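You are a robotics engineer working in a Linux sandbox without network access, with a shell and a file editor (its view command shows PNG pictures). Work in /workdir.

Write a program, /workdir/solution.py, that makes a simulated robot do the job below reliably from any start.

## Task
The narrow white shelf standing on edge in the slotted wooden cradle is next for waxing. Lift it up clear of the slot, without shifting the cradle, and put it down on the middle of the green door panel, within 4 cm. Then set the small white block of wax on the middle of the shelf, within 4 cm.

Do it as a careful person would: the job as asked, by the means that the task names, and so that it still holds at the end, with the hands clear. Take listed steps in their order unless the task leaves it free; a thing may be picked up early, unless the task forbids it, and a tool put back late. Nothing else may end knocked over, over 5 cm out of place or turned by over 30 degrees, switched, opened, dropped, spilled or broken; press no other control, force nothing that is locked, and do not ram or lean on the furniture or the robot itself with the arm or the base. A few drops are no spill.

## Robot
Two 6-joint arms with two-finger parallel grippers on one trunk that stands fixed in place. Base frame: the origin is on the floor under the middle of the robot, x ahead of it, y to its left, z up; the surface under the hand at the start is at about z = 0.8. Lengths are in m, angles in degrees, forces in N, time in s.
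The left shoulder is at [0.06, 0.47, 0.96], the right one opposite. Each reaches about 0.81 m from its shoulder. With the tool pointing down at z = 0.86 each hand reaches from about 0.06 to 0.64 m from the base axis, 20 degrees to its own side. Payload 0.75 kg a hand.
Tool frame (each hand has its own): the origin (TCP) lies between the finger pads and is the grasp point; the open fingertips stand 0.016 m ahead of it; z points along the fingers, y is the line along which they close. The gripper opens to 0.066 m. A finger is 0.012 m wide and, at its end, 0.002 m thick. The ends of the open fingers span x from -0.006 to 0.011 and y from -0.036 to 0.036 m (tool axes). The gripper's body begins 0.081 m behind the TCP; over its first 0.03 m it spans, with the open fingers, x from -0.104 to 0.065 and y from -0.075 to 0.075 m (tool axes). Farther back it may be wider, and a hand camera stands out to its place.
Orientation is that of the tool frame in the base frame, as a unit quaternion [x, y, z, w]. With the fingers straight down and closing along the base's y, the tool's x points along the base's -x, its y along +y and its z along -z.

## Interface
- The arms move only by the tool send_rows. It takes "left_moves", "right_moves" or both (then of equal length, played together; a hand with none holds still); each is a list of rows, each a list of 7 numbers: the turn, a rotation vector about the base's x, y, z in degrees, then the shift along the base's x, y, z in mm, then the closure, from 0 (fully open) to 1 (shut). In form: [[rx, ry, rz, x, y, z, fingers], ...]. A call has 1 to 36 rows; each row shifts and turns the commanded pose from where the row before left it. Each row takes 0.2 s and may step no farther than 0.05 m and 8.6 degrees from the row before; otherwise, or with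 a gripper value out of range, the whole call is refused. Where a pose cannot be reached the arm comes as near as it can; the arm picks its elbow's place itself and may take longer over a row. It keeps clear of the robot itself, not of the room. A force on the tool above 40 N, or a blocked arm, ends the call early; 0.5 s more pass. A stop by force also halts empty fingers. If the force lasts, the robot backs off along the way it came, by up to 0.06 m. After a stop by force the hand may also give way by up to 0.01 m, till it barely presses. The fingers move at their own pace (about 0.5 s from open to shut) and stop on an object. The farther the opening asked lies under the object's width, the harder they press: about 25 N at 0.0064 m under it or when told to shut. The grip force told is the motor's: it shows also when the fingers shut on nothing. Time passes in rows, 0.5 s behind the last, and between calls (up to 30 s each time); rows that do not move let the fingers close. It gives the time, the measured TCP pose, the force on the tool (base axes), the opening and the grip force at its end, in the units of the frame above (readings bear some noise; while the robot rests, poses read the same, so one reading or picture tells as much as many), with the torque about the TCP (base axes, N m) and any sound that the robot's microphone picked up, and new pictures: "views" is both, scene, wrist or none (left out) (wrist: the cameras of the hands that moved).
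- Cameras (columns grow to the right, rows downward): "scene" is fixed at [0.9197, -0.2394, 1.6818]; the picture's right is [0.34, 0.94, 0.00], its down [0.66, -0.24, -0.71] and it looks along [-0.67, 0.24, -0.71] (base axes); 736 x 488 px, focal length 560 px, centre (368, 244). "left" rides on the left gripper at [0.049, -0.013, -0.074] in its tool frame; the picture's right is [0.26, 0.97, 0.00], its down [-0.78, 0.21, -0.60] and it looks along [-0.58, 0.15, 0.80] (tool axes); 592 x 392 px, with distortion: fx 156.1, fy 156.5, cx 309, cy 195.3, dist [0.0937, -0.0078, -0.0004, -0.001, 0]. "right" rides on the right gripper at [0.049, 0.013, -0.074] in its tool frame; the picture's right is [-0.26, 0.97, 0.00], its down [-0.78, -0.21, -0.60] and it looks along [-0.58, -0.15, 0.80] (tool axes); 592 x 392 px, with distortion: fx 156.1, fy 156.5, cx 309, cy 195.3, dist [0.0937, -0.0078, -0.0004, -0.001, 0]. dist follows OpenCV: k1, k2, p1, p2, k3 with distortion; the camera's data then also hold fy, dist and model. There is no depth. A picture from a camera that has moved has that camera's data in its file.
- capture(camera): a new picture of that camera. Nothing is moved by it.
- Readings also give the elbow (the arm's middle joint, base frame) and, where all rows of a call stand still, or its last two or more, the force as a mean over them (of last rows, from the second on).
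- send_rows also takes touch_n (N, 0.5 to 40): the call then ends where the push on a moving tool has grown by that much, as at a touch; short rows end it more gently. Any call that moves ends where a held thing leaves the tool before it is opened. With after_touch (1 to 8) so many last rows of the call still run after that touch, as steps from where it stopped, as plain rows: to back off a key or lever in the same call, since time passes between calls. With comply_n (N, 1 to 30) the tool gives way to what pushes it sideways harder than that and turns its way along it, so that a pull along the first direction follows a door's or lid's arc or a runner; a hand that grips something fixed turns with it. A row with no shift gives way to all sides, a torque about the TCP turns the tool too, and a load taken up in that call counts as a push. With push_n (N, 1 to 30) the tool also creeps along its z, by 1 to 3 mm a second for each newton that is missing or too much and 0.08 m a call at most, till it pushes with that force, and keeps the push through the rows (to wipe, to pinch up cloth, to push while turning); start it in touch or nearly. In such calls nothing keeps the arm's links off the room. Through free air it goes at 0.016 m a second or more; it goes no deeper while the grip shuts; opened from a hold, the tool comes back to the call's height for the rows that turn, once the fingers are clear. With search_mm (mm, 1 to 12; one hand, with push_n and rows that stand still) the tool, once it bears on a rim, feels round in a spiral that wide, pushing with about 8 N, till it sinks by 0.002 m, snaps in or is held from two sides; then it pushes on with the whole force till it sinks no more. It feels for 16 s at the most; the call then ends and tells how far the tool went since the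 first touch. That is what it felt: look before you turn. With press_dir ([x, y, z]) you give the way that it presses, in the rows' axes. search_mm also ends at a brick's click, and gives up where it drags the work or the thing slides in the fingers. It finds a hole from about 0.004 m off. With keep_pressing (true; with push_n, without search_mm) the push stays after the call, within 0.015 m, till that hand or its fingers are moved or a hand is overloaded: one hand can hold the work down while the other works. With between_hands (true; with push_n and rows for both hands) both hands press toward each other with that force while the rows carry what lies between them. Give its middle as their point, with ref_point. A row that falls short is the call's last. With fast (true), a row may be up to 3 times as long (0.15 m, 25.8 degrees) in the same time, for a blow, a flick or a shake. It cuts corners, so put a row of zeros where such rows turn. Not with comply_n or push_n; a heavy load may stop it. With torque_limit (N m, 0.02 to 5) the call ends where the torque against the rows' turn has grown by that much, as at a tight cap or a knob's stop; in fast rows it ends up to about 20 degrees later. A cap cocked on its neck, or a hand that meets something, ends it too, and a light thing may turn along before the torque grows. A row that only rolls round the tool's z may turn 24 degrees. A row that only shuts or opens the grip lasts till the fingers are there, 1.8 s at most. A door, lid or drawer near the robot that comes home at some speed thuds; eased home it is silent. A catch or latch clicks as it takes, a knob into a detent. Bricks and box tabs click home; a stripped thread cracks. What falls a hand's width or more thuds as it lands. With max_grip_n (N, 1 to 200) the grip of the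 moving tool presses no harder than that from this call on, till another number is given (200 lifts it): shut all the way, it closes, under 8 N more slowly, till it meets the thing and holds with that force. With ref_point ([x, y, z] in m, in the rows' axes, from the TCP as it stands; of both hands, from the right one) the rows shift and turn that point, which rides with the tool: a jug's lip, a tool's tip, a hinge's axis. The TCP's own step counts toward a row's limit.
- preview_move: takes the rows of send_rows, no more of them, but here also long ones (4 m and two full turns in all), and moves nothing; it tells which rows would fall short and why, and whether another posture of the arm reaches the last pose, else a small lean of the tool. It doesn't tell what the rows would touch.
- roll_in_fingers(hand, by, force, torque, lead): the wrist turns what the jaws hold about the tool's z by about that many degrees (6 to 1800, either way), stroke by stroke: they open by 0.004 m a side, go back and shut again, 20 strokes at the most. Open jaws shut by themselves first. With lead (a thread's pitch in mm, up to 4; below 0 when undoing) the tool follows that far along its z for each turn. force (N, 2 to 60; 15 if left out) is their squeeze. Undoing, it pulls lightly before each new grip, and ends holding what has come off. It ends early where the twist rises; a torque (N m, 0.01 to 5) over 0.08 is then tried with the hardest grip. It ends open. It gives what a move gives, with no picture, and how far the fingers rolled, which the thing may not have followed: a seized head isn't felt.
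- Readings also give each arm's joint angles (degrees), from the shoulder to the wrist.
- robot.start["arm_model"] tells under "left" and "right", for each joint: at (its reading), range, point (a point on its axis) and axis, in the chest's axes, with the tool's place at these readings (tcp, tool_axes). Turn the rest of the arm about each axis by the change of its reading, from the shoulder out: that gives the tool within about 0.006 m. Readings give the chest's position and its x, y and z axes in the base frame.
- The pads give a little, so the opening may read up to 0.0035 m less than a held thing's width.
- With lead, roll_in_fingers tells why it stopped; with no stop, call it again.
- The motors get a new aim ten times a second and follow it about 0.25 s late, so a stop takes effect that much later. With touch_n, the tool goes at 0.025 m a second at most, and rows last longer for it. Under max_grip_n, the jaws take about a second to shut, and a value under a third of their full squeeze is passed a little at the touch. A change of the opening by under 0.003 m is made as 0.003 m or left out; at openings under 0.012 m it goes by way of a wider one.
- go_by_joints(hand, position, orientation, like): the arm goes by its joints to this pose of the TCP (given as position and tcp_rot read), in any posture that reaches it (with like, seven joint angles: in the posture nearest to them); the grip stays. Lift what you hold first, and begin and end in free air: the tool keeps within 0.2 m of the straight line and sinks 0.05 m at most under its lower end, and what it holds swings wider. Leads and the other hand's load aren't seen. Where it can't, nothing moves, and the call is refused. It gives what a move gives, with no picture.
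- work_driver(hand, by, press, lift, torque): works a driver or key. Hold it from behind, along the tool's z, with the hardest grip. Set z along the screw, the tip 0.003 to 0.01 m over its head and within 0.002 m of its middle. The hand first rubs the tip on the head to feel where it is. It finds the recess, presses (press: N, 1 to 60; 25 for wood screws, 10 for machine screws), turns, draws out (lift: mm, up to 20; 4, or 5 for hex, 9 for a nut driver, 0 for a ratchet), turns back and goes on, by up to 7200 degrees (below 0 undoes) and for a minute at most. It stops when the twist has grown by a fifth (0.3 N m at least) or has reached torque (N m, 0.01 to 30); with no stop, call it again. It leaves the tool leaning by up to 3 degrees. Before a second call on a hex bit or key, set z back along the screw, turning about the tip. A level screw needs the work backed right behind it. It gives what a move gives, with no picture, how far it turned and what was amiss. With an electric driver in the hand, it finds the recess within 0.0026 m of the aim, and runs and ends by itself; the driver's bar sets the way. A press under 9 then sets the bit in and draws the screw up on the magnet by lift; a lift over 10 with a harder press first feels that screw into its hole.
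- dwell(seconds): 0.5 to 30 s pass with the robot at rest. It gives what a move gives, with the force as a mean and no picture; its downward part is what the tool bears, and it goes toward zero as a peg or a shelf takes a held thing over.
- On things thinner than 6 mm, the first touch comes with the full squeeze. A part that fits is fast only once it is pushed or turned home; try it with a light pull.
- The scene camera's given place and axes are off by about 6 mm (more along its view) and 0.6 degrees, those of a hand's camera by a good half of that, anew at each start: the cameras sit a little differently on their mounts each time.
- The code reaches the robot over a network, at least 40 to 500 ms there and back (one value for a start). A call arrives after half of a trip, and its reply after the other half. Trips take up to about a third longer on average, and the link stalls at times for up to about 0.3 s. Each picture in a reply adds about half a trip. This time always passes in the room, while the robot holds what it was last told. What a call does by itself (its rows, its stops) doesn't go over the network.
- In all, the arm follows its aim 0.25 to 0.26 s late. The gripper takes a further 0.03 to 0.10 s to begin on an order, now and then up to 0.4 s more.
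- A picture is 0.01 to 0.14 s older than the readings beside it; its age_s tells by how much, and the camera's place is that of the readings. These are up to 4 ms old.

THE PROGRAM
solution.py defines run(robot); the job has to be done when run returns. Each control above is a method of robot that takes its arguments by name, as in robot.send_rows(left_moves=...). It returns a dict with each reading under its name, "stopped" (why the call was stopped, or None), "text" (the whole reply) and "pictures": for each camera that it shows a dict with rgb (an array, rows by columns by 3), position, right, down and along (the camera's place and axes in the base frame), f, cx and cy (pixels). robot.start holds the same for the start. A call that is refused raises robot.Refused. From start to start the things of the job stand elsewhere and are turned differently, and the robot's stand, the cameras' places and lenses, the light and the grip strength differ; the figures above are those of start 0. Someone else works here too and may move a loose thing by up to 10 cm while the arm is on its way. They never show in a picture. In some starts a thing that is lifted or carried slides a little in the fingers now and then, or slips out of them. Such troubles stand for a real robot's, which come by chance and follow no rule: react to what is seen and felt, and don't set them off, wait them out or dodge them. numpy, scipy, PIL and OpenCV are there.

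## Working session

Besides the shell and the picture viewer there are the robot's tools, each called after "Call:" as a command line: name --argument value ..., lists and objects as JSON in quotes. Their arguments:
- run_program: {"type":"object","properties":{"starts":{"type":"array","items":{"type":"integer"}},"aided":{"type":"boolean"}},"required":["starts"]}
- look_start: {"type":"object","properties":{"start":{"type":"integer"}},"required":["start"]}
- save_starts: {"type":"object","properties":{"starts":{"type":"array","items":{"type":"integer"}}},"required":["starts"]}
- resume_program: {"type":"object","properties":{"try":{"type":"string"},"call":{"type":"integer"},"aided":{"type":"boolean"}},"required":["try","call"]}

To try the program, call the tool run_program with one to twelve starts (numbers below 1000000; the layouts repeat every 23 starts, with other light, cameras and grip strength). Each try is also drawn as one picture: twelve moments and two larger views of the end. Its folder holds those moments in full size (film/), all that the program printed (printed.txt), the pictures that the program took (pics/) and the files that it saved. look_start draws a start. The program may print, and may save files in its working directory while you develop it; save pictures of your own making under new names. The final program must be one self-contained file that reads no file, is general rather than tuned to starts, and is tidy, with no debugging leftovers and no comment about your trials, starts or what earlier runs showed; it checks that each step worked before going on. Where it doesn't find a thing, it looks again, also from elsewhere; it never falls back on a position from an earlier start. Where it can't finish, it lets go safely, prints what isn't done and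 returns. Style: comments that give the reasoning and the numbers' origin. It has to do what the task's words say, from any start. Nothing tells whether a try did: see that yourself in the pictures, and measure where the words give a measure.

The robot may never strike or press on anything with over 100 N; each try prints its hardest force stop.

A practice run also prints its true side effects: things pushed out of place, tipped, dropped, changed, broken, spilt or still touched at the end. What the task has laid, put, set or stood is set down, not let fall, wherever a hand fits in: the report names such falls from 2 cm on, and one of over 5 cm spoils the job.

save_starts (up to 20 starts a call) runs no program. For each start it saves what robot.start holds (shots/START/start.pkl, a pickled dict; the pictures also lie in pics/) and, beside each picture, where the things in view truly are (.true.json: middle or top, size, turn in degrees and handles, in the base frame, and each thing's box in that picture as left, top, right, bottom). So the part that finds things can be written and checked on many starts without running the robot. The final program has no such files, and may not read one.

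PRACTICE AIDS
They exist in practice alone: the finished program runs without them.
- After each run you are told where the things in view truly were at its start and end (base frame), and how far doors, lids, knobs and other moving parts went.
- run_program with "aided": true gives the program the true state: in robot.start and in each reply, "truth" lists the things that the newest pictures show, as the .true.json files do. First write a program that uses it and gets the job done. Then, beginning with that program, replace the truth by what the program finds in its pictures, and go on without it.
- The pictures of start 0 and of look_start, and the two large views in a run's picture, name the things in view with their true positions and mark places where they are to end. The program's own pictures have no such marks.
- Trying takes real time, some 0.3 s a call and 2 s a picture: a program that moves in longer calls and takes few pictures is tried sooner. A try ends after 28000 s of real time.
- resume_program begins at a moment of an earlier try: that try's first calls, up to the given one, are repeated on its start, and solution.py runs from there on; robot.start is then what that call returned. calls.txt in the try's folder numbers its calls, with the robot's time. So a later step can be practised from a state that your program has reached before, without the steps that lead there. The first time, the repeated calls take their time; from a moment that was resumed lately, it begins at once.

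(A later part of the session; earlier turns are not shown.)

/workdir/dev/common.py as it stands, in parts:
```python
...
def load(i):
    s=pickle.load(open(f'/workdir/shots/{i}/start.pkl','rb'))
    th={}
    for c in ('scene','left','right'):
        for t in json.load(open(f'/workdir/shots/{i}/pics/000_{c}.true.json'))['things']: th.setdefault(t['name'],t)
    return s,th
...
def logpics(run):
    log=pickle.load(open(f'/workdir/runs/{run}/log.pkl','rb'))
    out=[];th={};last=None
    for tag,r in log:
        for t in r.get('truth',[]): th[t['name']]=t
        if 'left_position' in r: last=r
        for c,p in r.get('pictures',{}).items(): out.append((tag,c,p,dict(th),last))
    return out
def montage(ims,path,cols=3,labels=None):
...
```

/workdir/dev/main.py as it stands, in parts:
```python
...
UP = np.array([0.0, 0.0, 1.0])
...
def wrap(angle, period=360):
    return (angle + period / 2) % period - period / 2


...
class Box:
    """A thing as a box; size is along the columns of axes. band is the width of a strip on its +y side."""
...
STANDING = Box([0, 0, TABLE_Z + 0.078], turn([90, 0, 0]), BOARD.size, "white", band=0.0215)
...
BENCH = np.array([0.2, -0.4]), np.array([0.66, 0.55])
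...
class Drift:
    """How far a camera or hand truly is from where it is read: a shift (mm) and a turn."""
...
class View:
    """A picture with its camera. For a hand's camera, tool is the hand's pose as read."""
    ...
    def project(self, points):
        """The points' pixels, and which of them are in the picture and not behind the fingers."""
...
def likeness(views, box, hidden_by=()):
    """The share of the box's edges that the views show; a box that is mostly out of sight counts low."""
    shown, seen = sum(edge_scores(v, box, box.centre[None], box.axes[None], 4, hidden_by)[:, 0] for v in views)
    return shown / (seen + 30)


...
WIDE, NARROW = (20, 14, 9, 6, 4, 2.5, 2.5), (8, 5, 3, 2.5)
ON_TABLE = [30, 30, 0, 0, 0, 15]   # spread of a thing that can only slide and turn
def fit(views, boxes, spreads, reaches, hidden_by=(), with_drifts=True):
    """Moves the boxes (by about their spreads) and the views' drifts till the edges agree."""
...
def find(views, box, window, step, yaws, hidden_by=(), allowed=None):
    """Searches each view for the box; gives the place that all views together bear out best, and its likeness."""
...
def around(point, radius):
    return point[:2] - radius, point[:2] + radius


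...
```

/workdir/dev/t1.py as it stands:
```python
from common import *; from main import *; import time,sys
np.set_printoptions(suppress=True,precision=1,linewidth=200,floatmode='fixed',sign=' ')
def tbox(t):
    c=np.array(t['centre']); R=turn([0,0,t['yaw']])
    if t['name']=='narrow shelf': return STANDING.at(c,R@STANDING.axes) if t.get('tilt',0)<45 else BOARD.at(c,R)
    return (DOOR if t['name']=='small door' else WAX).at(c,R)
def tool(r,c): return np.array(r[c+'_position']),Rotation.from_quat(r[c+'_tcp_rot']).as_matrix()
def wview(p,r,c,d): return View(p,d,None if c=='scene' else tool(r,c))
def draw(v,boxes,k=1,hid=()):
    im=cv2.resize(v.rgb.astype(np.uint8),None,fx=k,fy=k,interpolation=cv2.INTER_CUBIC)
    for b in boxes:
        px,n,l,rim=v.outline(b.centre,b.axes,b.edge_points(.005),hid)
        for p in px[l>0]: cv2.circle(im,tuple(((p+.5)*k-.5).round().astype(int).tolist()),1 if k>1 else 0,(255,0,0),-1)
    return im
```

View /tmp/a.png

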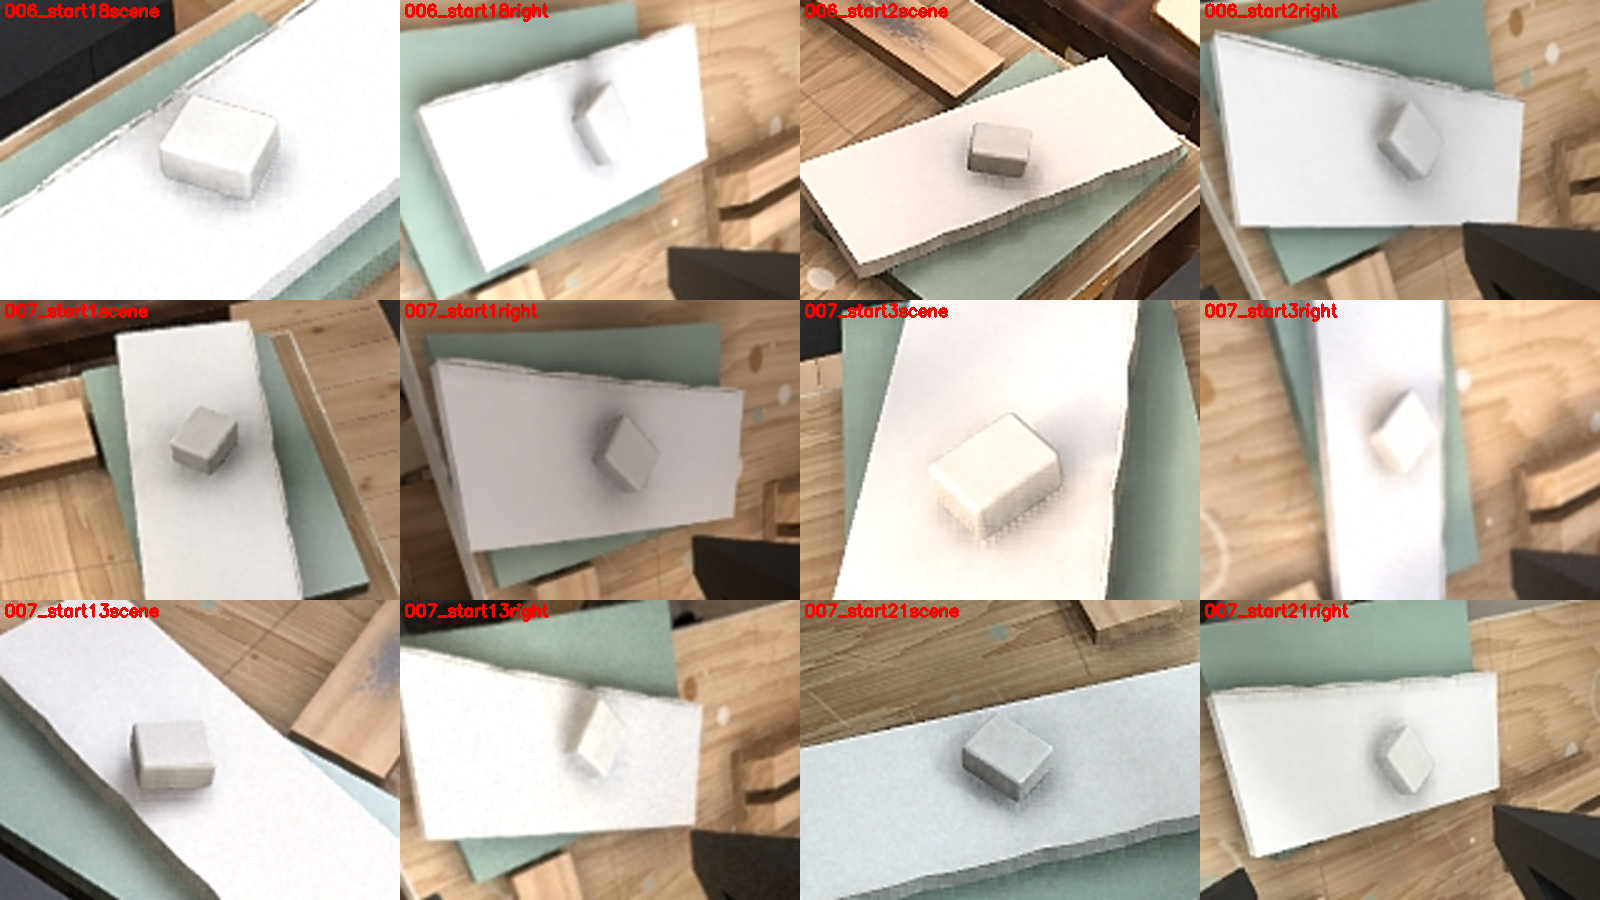

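```bash
cd /workdir; for r in 006_start18 006_start2 007_start1 007_start3 007_start13 007_start21; do echo == $r; grep '^shelf\|wrist shelf\|near shelf\|^held\|^flat\|T[0-9]* shelf' runs/$r/my.txt | head -16; done | cut -c1-200
```

```text
== 006_start18
      T2 shelf[0.48, 0.18, 0.878, -90.0, 0] door[0.345, -0.17, 0.808, -90.0, 0] wax[0.372, 0.184, 0.812, -49.0, 0] cradle[0.48, 0.18, 0.83, -90.0, 0]
shelf <0.480 0.189 0.878 y90.3 t0.0,90.0> 0.4088
wrist shelf <0.480 0.123 0.878 y89.7 t0.0,90.0> 0.65
near shelf <0.480 0.131 0.878 y90.8 t0.0,90.0> 0.7174 0.00293 [-0.1 0.0 -3.1 0.7 1.5 1.2]
near shelf <0.481 0.129 0.878 y90.5 t0.0,90.0> 0.3474 0.004952 [-0.0 0.0 -3.9 0.2 0.6 0.8]
      T15 shelf[0.481, 0.18, 0.878, -90.0, 1]
      T33 shelf[0.365, -0.129, 0.919, -101.0, 56] cradle[0.482, 0.18, 0.83, -90.0, 0]
held <0.337 -0.170 0.808 y90.9 t0.0,0.0> <0.354 -0.174 0.933 y79.4 t-7.1,38.4> (0.8742, 0.5106) [-4.7 31.8 -6.7] [-5.1 0.7 12.7]
      T37 shelf[0.355, -0.119, 0.867, -91.0, 59]
held <0.333 -0.177 0.808 y90.3 t0.0,0.0> <0.346 -0.154 0.873 y89.3 t-1.6,35.1> (0.7571, 0.5469) [-16.9 26.7 -1.4] [-4.6 -0.4 13.5]
      T50 shelf[0.357, -0.117, 0.824, -88.0, 90]
flat <0.338 -0.173 0.808 y90.8 t0.0,0.0> <0.349 -0.120 0.824 y93.2 t0.0,0.0> 0.8149
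flat <0.339 -0.172 0.808 y90.7 t0.0,0.0> <0.350 -0.119 0.824 y93.2 t0.0,0.0> 0.809
flat <0.339 -0.172 0.808 y90.7 t0.0,0.0> <0.350 -0.119 0.824 y93.1 t0.0,0.0> 0.8142
flat <0.340 -0.172 0.808 y90.7 t0.0,0.0> <0.351 -0.119 0.824 y93.2 t0.0,0.0> 0.8106
      T111 shelf[0.356, -0.116, 0.824, -87.0, 90] wax[0.347, -0.117, 0.844, 26.0, 0]
== 006_start2
      T2 shelf[0.48, 0.143, 0.878, -90.0, 0] door[0.345, -0.207, 0.808, -90.0, 0] wax[0.366, 0.104, 0.812, 52.0, 0]
shelf <0.482 0.142 0.878 y90.2 t0.0,90.0> 0.49
wrist shelf <0.474 0.216 0.878 y90.6 t0.0,90.0> 0.7185
near shelf <0.476 0.170 0.878 y89.5 t0.0,90.0> 0.8354 0.00104 [-0.0 0.5 6.7 -2.8 -2.0 -1.1]
near shelf <0.476 0.159 0.878 y90.3 t0.0,90.0> 0.8223 0.001057 [0.0 0.2 8.0 -3.3 -0.8 -0.1]
      T18 shelf[0.478, 0.143, 0.878, -90.0, 1] cradle[0.479, 0.143, 0.83, -90.0, 0]
      T35 shelf[0.366, -0.222, 0.923, -102.0, 54] cradle[0.477, 0.143, 0.83, -90.0, 0]
held <0.347 -0.207 0.808 y90.4 t0.0,0.0> <0.366 -0.222 0.924 y78.0 t3.1,34.1> (0.5368, 0.706) [13.3 41.0 0.1] [0.2 0.4 -5.0]
      T39 shelf[0.362, -0.208, 0.859, -105.0, 53]
held <0.345 -0.212 0.808 y89.9 t0.0,0.0> <0.360 -0.212 0.857 y74.3 t-0.5,35.2> (0.5107, 0.6696) [14.4 41.8 1.4] [1.0 -0.9 -4.0]
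      T50 shelf[0.368, -0.208, 0.824, -109.0, 90]
flat <0.347 -0.210 0.808 y90.4 t0.0,0.0> <0.368 -0.210 0.824 y71.6 t0.0,0.0> 0.8834
flat <0.348 -0.209 0.808 y90.5 t0.0,0.0> <0.370 -0.209 0.824 y71.6 t0.0,0.0> 0.8829
== 007_start1
      T2 shelf[0.53, 0.18, 0.878, -90.0, 0] door[0.395, -0.17, 0.808, -90.0, 0] wax[0.366, 0.064, 0.812, -94.0, 0] cradle[0.53, 0.18, 0.83, -90.0, 0]
shelf <0.526 0.141 0.878 y89.9 t0.0,90.0> 0.7681
wrist shelf <0.545 0.124 0.878 y94.6 t0.0,90.0> 0.6983
near shelf <0.530 0.179 0.878 y88.4 t0.0,90.0> 0.8854 0.001873 [0.3 -0.9 -3.0 2.1 -0.4 -5.9]
near shelf <0.528 0.181 0.878 y88.9 t0.0,90.0> 0.7121 0.0009559 [0.0 -0.0 -3.9 2.0 0.6 -5.4]
      T17 shelf[0.528, 0.18, 0.878, -90.0, 1] cradle[0.529, 0.18, 0.83, -90.0, 0]
      T33 shelf[0.427, -0.166, 0.922, -94.0, 58] cradle[0.528, 0.18, 0.83, -90.0, 0]
held <0.393 -0.180 0.808 y90.1 t0.0,0.0> <0.424 -0.171 0.917 y86.2 t5.1,31.3> (0.6682, 0.7768) [-0.7 50.8 5.1] [2.8 3.1 -3.3]
      T36 shelf[0.415, -0.174, 0.885, -94.0, 54]
held <0.395 -0.180 0.808 y90.1 t0.0,0.0> <0.413 -0.180 0.880 y85.8 t-0.9,34.4> (0.6488, 0.7827) [-1.3 52.6 2.8] [3.4 2.9 -3.1]
      T47 shelf[0.411, -0.175, 0.824, -98.0, 90]
flat <0.394 -0.175 0.808 y89.7 t0.0,0.0> <0.410 -0.183 0.824 y82.3 t0.0,0.0> 0.8234
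      T74 shelf[0.406, -0.172, 0.824, -98.0, 90] wax[0.401, -0.182, 0.844, -135.0, 0]
flat <0.396 -0.171 0.808 y89.9 t0.0,0.0> <0.407 -0.173 0.824 y82.0 t0.0,0.0> 0.8289
== 007_start3
      T2 shelf[0.48, 0.217, 0.878, -90.0, 0] door[0.347, -0.052, 0.808, 175.0, 0] wax[0.323, 0.227, 0.812, -121.0, 0] cradle[0.48, 0.217, 0.83, -90.0, 0]
shelf <0.491 0.213 0.878 y89.9 t0.0,90.0> 0.4148
wrist shelf <0.495 0.200 0.878 y93.8 t0.0,90.0> 0.6535
near shelf <0.484 0.212 0.878 y90.2 t0.0,90.0> 0.8425 0.001979 [0.2 -0.0 -4.0 2.8 0.3 -3.8]
near shelf <0.484 0.212 0.878 y90.4 t0.0,90.0> 0.6331 0.001244 [0.0 -0.0 -5.9 2.7 0.6 -3.7]
      T32 shelf[0.346, -0.081, 0.922, -19.0, 53] cradle[0.483, 0.217, 0.83, -90.0, 0]
      T33 shelf[0.346, -0.081, 0.921, -19.0, 53]
held <0.354 -0.062 0.808 y175.1 t0.0,0.0> <0.353 -0.089 0.921 y161.7 t-3.6,35.0> (0.8186, 0.5568) [-3.6 54.6 6.2] [-0.1 4.8 -1.2]
      T35 shelf[0.357, -0.07, 0.879, -16.0, 54]
      T36 shelf[0.357, -0.07, 0.878, -16.0, 54]
held <0.352 -0.066 0.808 y175.2 t0.0,0.0> <0.361 -0.082 0.878 y164.6 t-0.1,34.1> (0.7487, 0.6633) [-5.9 59.1 9.4] [-0.8 5.1 -1.1]
      T44 shelf[0.358, -0.073, 0.824, -17.0, 90]
flat <0.351 -0.058 0.808 y175.1 t0.0,0.0> <0.362 -0.079 0.824 y-17.5 t0.0,0.0> 0.9005
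      T67 shelf[0.357, -0.073, 0.824, -18.0, 90] wax[0.356, -0.065, 0.844, -63.0, 0]
flat <0.351 -0.057 0.808 y175.1 t0.0,0.0> <0.361 -0.077 0.824 y-17.6 t0.0,0.0> 0.9051
flat <0.351 -0.056 0.808 y175.0 t0.0,0.0> <0.361 -0.077 0.824 y-17.6 t0.0,0.0> 0.9077
== 007_start13
      T2 shelf[0.43, 0.12, 0.878, -90.0, 0] door[0.295, -0.23, 0.808, -90.0, 0] wax[0.337, -0.026, 0.812, 166.0, 0] cradle[0.43, 0.12, 0.83, -90.0, 0]
shelf <0.412 0.139 0.878 y91.2 t0.0,90.0> 0.4805
wrist shelf <0.429 0.116 0.878 y90.5 t0.0,90.0> 0.3332
near shelf <0.430 0.114 0.878 y89.9 t0.0,90.0> 0.8021 0.002348 [-0.0 -0.0 -3.1 2.7 -1.7 -0.0]
near shelf <0.430 0.113 0.878 y89.8 t0.0,90.0> 0.7818 0.001274 [-0.0 0.0 -3.9 2.1 -2.2 -0.3]
      T34 shelf[0.313, -0.232, 0.928, -107.0, 57]
      T35 shelf[0.313, -0.233, 0.929, -107.0, 57]
held <0.297 -0.231 0.808 y90.8 t0.0,0.0> <0.309 -0.231 0.924 y74.1 t-1.0,30.3> (0.5687, 0.6476) [-2.2 34.2 8.9] [4.2 0.3 2.4]
      T38 shelf[0.317, -0.234, 0.891, -104.0, 53]
      T39 shelf[0.317, -0.233, 0.89, -104.0, 53]
held <0.298 -0.232 0.808 y90.7 t0.0,0.0> <0.316 -0.233 0.887 y76.5 t-0.9,34.7> (0.4999, 0.5704) [-5.0 37.5 9.1] [4.2 0.1 2.2]
      T48 shelf[0.32, -0.236, 0.824, -107.0, 90]
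flat <0.286 -0.228 0.808 y90.5 t0.0,0.0> <0.310 -0.234 0.824 y74.0 t0.0,0.0> 0.7521
flat <0.284 -0.227 0.808 y90.7 t0.0,0.0> <0.309 -0.233 0.824 y74.2 t0.0,0.0> 0.763
flat <0.284 -0.227 0.808 y90.7 t0.0,0.0> <0.308 -0.233 0.824 y74.2 t0.0,0.0> 0.7755
== 007_start21
      T2 shelf[0.48, 0.272, 0.878, -90.0, 0] door[0.297, -0.012, 0.808, 92.0, 0] wax[0.262, 0.186, 0.812, -162.0, 0] cradle[0.48, 0.272, 0.83, -90.0, 0]
shelf <0.477 0.269 0.878 y89.7 t0.0,90.0> 0.4845
wrist shelf <0.475 0.269 0.878 y89.3 t0.0,90.0> 0.6799
near shelf <0.478 0.275 0.878 y89.9 t0.0,90.0> 0.9045 0.00107 [-0.0 -0.0 -6.1 1.5 -1.2 0.6]
near shelf <0.478 0.276 0.878 y89.9 t0.0,90.0> 0.3492 0.002579 [0.0 -0.0 -5.9 1.5 -1.1 0.6]
      T13 shelf[0.478, 0.272, 0.878, -90.0, 1] cradle[0.479, 0.272, 0.83, -90.0, 0]
      T30 shelf[0.305, -0.017, 0.922, -95.0, 55] cradle[0.478, 0.272, 0.83, -90.0, 0]
      T31 shelf[0.305, -0.018, 0.921, -95.0, 55]
held <0.317 -0.010 0.808 y92.0 t0.0,0.0> <0.318 -0.016 0.919 y84.9 t-0.1,32.1> (0.5216, 0.614) [6.5 45.2 5.6] [2.5 1.1 1.9]
      T34 shelf[0.32, -0.012, 0.881, -93.0, 52]
      T35 shelf[0.32, -0.012, 0.88, -93.0, 52]
held <0.319 -0.010 0.808 y91.6 t0.0,0.0> <0.334 -0.010 0.879 y87.1 t0.3,35.1> (0.4677, 0.6072) [4.3 45.5 3.9] [2.2 1.4 1.4]
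      T45 shelf[0.333, -0.013, 0.824, -96.0, 90]
flat <0.312 -0.007 0.808 y91.7 t0.0,0.0> <0.342 -0.007 0.824 y84.6 t0.0,0.0> 0.9177
flat <0.311 -0.007 0.808 y91.6 t0.0,0.0> <0.341 -0.006 0.824 y84.6 t0.0,0.0> 0.9287
flat <0.311 -0.006 0.808 y91.7 t0.0,0.0> <0.340 -0.006 0.824 y84.6 t0.0,0.0> 0.9269
```

```bash
cd /workdir/dev; python3 - <<'E'
from t1 import *
ims=[];lb=[]
for i in range(23):
    s,th=load(i); p=s['pictures']['scene']; print(i,np.array(p['position'])*100,p['rgb'].shape,round(p['f']), np.array(th['narrow shelf']['centre'][:2])*100, np.array(th['small door']['centre'][:2])*100,th['small door']['yaw'],np.array(th['wax block']['centre'][:2])*100)
E
```

```text
0 [ 92.0 -23.9 168.2] (488, 736, 3) 560 [ 48.0  31.1] [34.5 -3.9] -90.0 [ 27.8  30.6]
1 [  52.7   51.2  164.9] (488, 736, 3) 502 [ 53.0  18.0] [ 39.5 -17.0] -90.0 [ 36.6   6.4]
2 [-11.8  63.6 183.9] (488, 736, 3) 626 [ 48.0  14.3] [ 34.5 -20.7] -90.0 [ 36.6  10.4]
3 [ 89.8  -7.2 147.2] (488, 736, 3) 670 [ 48.0  21.7] [34.7 -5.2] 175.0 [ 32.3  22.7]
4 [-33.6  40.2 141.7] (488, 736, 3) 670 [ 47.8  22.0] [ 34.3 -13.0] -90.0 [ 34.3  19.2]
5 [ 73.0 -54.8 149.5] (488, 736, 3) 636 [ 48.0  13.2] [ 34.5 -21.8] -90.0 [ 33.4   8.5]
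6 [  17.3   78.3  145.3] (488, 736, 3) 670 [ 48.0  25.1] [ 31.6 -12.1] 95.0 [ 42.6   9.4]
7 [ 82.3 -76.2 166.1] (488, 736, 3) 670 [ 48.0  23.5] [ 34.5 -11.5] -90.0 [ 36.6  10.4]
8 [  88.6   14.4  162.9] (488, 736, 3) 670 [ 53.0  24.3] [ 39.5 -10.7] -90.0 [ 36.4  10.3]
9 [ 88.7 -26.4 188.9] (488, 736, 3) 670 [ 48.0  23.0] [35.2 -3.0] -1.0 [ 35.9  21.5]
10 [ 68.3 -41.1 154.1] (488, 736, 3) 666 [ 48.0  26.1] [34.5 -8.9] -90.0 [ 37.0  14.3]
11 [-13.7  39.6 162.8] (488, 736, 3) 670 [ 48.0  23.1] [ 34.5 -11.9] -90.0 [ 34.9  24.9]
12 [ 67.4 -29.9 156.8] (488, 736, 3) 670 [ 48.9  22.0] [42.4 -3.7] 175.0 [ 36.0  11.7]
13 [-22.8 -45.2 156.2] (488, 736, 3) 539 [ 43.0  12.0] [ 29.5 -23.0] -90.0 [33.7 -2.6]
14 [ 29.3 -61.2 162.1] (488, 736, 3) 494 [ 44.0  12.0] [ 30.5 -23.0] -90.0 [ 29.5   5.0]
15 [  85.0    9.7  161.6] (488, 736, 3) 670 [ 48.0  18.7] [ 34.5 -16.3] -90.0 [ 32.2  14.1]
16 [ 62.3 -35.1 163.9] (488, 736, 3) 551 [ 53.0  27.8] [39.5 -7.2] -90.0 [ 38.7  32.4]
17 [ 68.2 -40.4 160.2] (488, 736, 3) 667 [ 48.0  19.9] [ 34.5 -15.1] -90.0 [ 28.3  10.8]
18 [ 80.9 -45.3 146.4] (488, 736, 3) 670 [ 48.0  18.0] [ 34.5 -17.0] -90.0 [ 37.2  18.4]
19 [ 82.3 -22.7 161.8] (488, 736, 3) 670 [ 48.0  13.0] [ 34.5 -22.0] -90.0 [ 35.3   9.4]
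20 [ 84.0 -64.4 178.0] (488, 736, 3) 670 [ 48.0  15.5] [ 32.6 -12.9] 88.0 [ 35.0  16.2]
21 [-25.7  27.1 175.0] (488, 736, 3) 670 [ 48.0  27.2] [29.7 -1.2] 92.0 [ 26.2  18.6]
22 [ 69.6 -20.7 168.7] (488, 736, 3) 670 [ 48.0  15.1] [ 32.4 -16.1] 91.0 [ 25.5   8.7]
```

```bash
cd /workdir/dev; nproc; cat > t10.py <<'E'
from t1 import *
from multiprocessing import Pool
def job(i):
    s,th=load(i); v=View(s['pictures']['scene'],Drift(6,.6))
    T=tbox(th['narrow shelf'])
    f,sc=find([v],STANDING,BENCH,.01,np.arange(0,180,4))
    e=(f.centre-T.centre)[:2]*1000
    im=draw(v,[f],2); px,_=v.project(T.centre); x,y=(px*2).astype(int)
    im=cv2.copyMakeBorder(im,250,250,250,250,cv2.BORDER_CONSTANT)[y+50:y+450,x:x+500]
    return i,e,wrap(f.yaw-T.yaw,180),sc,im
if __name__=='__main__':
    R=Pool(4).map(job,range(40))
    for i,e,y,sc,im in R: print(i,e,'%.1f %.2f'%(y,sc))
    R.sort(key=lambda r:-abs(r[1][1]))
    montage([r[4] for r in R[:6]],'/tmp/a.png',3,[f'{r[0]} {r[1]}' for r in R[:6]])
E
OMP_NUM_THREADS=1 python3 t10.py
```

```text
2
0 [-4.3  0.1] -0.3 0.51
1 [-3.6 -8.6] -0.0 0.82
2 [ 1.7 -1.2] 0.2 0.50
3 [11.4 -4.1] -0.1 0.44
4 [ 12.8  21.6] 0.6 0.47
5 [ 10.3 -12.5] -0.6 0.53
6 [-4.1 12.8] -0.0 0.48
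7 [ -1.0 -10.4] -0.0 0.56
8 [ 12.5   9.3] -0.2 0.47
9 [ 7.5 -7.4] 0.2 0.50
10 [  1.1  20.4] -0.3 0.57
11 [-4.9 -4.6] 0.2 0.42
12 [ 6.2 -3.1] 0.0 0.55
13 [-17.5  19.0] 1.1 0.46
14 [ 5.7  2.9] -1.3 0.62
15 [-6.9 -1.7] 0.1 0.43
16 [  4.7  11.5] -0.0 0.71
17 [ 14.8  11.6] -0.8 0.55
18 [-0.4  8.9] 0.3 0.44
19 [  2.7  13.4] -0.5 0.47
20 [  8.9 -11.1] -0.1 0.49
21 [-3.2 -3.4] -0.3 0.49
22 [  2.0  10.4] -0.1 0.48
23 [-3.9 10.1] -0.4 0.83
24 [-4.8  1.7] 0.3 0.72
25 [ 7.0  3.5] 0.1 0.57
26 [ 7.2  3.2] -0.1 0.47
27 [-6.1 -9.4] -0.5 0.45
28 [ 3.9 -6.6] 0.1 0.48
29 [ 13.4 -10.0] 0.4 0.86
30 [-7.3 14.4] 0.2 0.85
31 [-5.9 10.2] 0.1 0.56
32 [ 4.4 -3.3] -0.5 0.50
33 [ 7.7  0.7] -0.0 0.58
34 [ 6.6  2.8] -0.1 0.55
35 [  4.4 -10.2] -0.0 0.57
36 [-6.4 -2.5] 0.4 0.54
37 [-6.0  2.7] 0.0 0.57
38 [ 7.4 -1.2] -0.5 0.53
39 [ 2.3  3.6] -0.1 0.50
```

View /tmp/a.png

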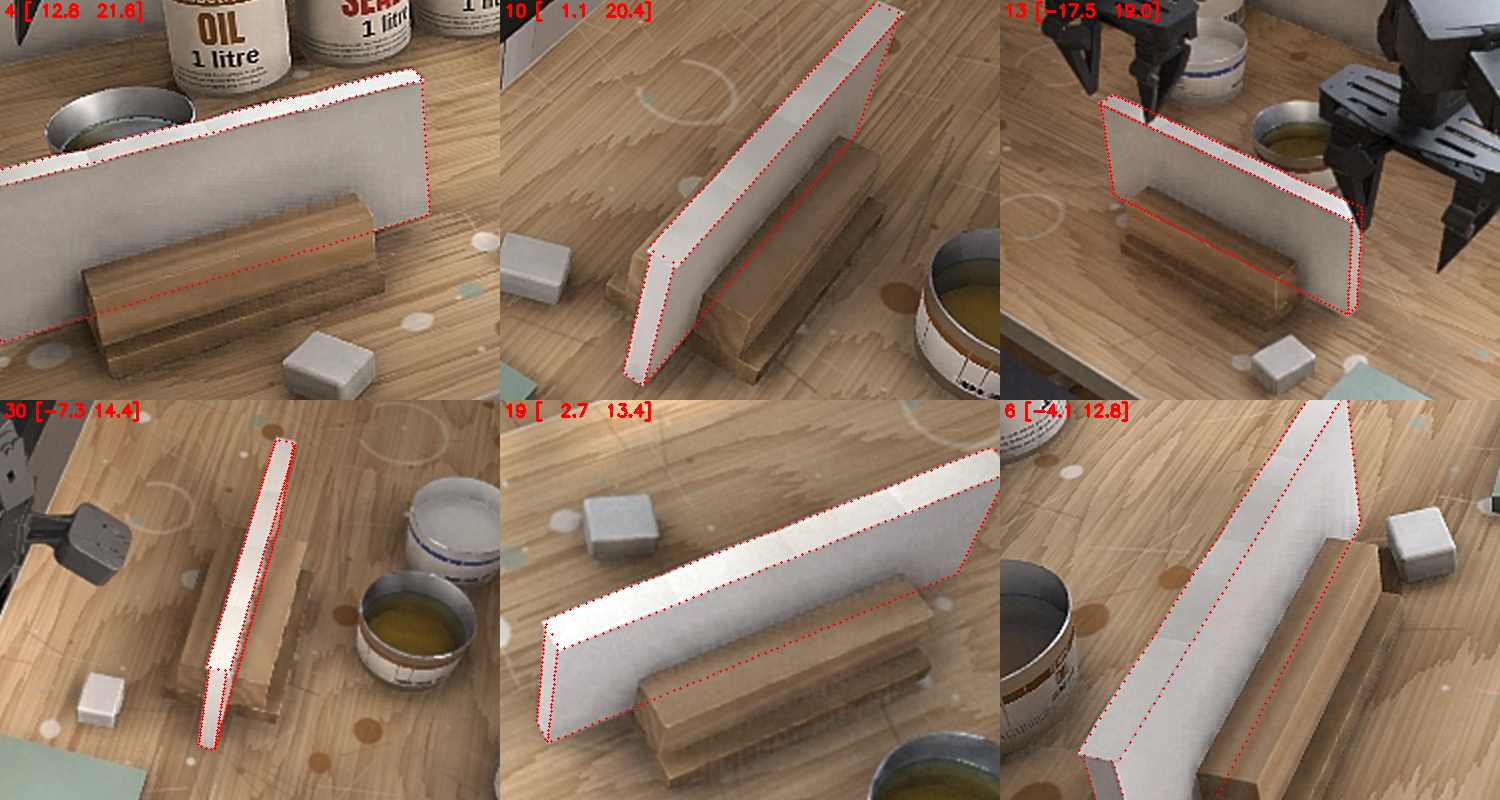

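```bash
cd /workdir/dev; cat > t11.py <<'E'
from t1 import *
for run in ['006_start18','006_start2','007_start1','007_start3','007_start13','007_start21']:
    L=[x for x in logpics(run) if x[0]=='take_wax']
    # first complete triple with the same wax place
    for k in range(len(L)-2):
        if L[k+2][4][L[k+2][1]+'_position'][2]<0.835 and L[k][4][L[k][1]+'_position'][2]>0.9: break
    tri=L[k:k+3]; th=tri[1][3]; T=tbox(th['wax block'])
    o=run+' '+tri[0][1]+' z %.4f'%tri[2][4][tri[2][1]+'_position'][2]
    for s in (0,1,2,3):
        d=Drift(10,3.5); V=[wview(p,r,c,d) for t,c,p,th,r in tri[:2]]
        B=Box(T.centre-UP*s/4000,T.axes,T.size-np.array([s,s,s/2])/1000,'white')
        f,sc=find(V[:1],B,around(B.centre,.04),.004,np.arange(-20,21,5))
        f,=fit(V[:1],[f],[ON_TABLE],WIDE[2:])
        f,sc=find(V[1:],f,around(f.centre,.02),.002,np.arange(-20,21,5))
        f,=fit(V,[f],[ON_TABLE],WIDE[1:])
        o+=' | s%d dz %.1f lk %.2f %.2f'%(s,d.value[2],likeness(V[:1],f),likeness(V[1:],f))
    print(o)
print()
import glob,os
for run in sorted(glob.glob('/workdir/runs/007*')):
    log=pickle.load(open(run+'/log.pkl','rb')); last={}
    o=[]
    for t,r in log:
        for h in ('left','right'):
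            if h+'_position' in r:
                p=np.array(r[h+'_position'])
                if h in last and p[2]<0.93 and last[h][2]-p[2]>0.003: o.append('%s %.3f:%.0f'%(t[:6],p[2],r[h+'_contact_force'][2]))
                last[h]=p
    print(os.path.basename(run),', '.join(o))
E
python3 t11.py
```

```text
006_start18 left z 0.8195 | s0 dz 1.6 lk 0.67 0.62 | s1 dz -0.9 lk 0.67 0.62 | s2 dz -3.0 lk 0.67 0.63 | s3 dz -5.6 lk 0.67 0.63
006_start2 right z 0.8165 | s0 dz 12.4 lk 0.78 0.70 | s1 dz 9.8 lk 0.78 0.70 | s2 dz 6.8 lk 0.81 0.70 | s3 dz 4.0 lk 0.80 0.70
007_start1 right z 0.8224 | s0 dz 5.3 lk 0.72 0.76 | s1 dz 2.1 lk 0.71 0.76 | s2 dz -1.1 lk 0.70 0.74 | s3 dz -4.4 lk 0.70 0.75
007_start3 left z 0.8218 | s0 dz 5.7 lk 0.59 0.56 | s1 dz 2.9 lk 0.59 0.55 | s2 dz -0.1 lk 0.59 0.55 | s3 dz -3.3 lk 0.59 0.54
007_start13 right z 0.8146 | s0 dz 10.6 lk 0.74 0.61 | s1 dz 7.4 lk 0.73 0.62 | s2 dz 4.3 lk 0.72 0.62 | s3 dz 1.2 lk 0.71 0.63
007_start21 left z 0.8224 | s0 dz -1.5 lk 0.73 0.73 | s1 dz -4.8 lk 0.73 0.73 | s2 dz -8.2 lk 0.73 0.74 | s3 dz -11.5 lk 0.73 0.74

007_start1 take_s 0.911:-2, take_s 0.919:-0, take_s 0.916:-2, lower_ 0.912:0, lower_ 0.890:1, lower_ 0.881:3, lower_ 0.873:3, lower_ 0.858:-7, take_w 0.925:-5, take_w 0.864:-2, take_w 0.822:14, take_w 0.903:-6, set_do 0.876:6, set_do 0.853:15
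007_start13 take_s 0.928:4, take_s 0.916:5, take_s 0.912:-1, lower_ 0.912:2, lower_ 0.876:4, lower_ 0.864:3, lower_ 0.854:-4, take_w 0.926:-3, take_w 0.872:6, take_w 0.864:4, take_w 0.923:-5, take_w 0.866:5, take_w 0.859:3, take_w 0.815:3, set_do 0.872:6, set_do 0.851:13
007_start21 take_s 0.919:6, lower_ 0.912:2, lower_ 0.909:2, lower_ 0.887:4, lower_ 0.866:3, lower_ 0.862:-9, take_w 0.927:0, take_w 0.875:6, take_w 0.871:6, take_w 0.822:7, set_do 0.879:6, set_do 0.855:11, take_w 0.923:-2, take_w 0.869:-2, take_w 0.828:5, take_w 0.820:5
007_start3 take_s 0.918:6, lower_ 0.903:1, lower_ 0.882:2, lower_ 0.879:2, lower_ 0.867:4, lower_ 0.855:-8, take_w 0.924:0, take_w 0.870:7, take_w 0.864:4, take_w 0.822:23, set_do 0.876:6, set_do 0.853:5, take_w 0.925:-4, take_w 0.867:0, take_w 0.823:5, back_o 0.852:-2, take_w 0.902:-2, take_w 0.852:1, take_w 0.846:4, take_w 0.906:2, take_w 0.855:4, take_w 0.848:2, take_w 0.903:5, take_w 0.899:5, take_w 0.870:17, take_w 0.849:16
```

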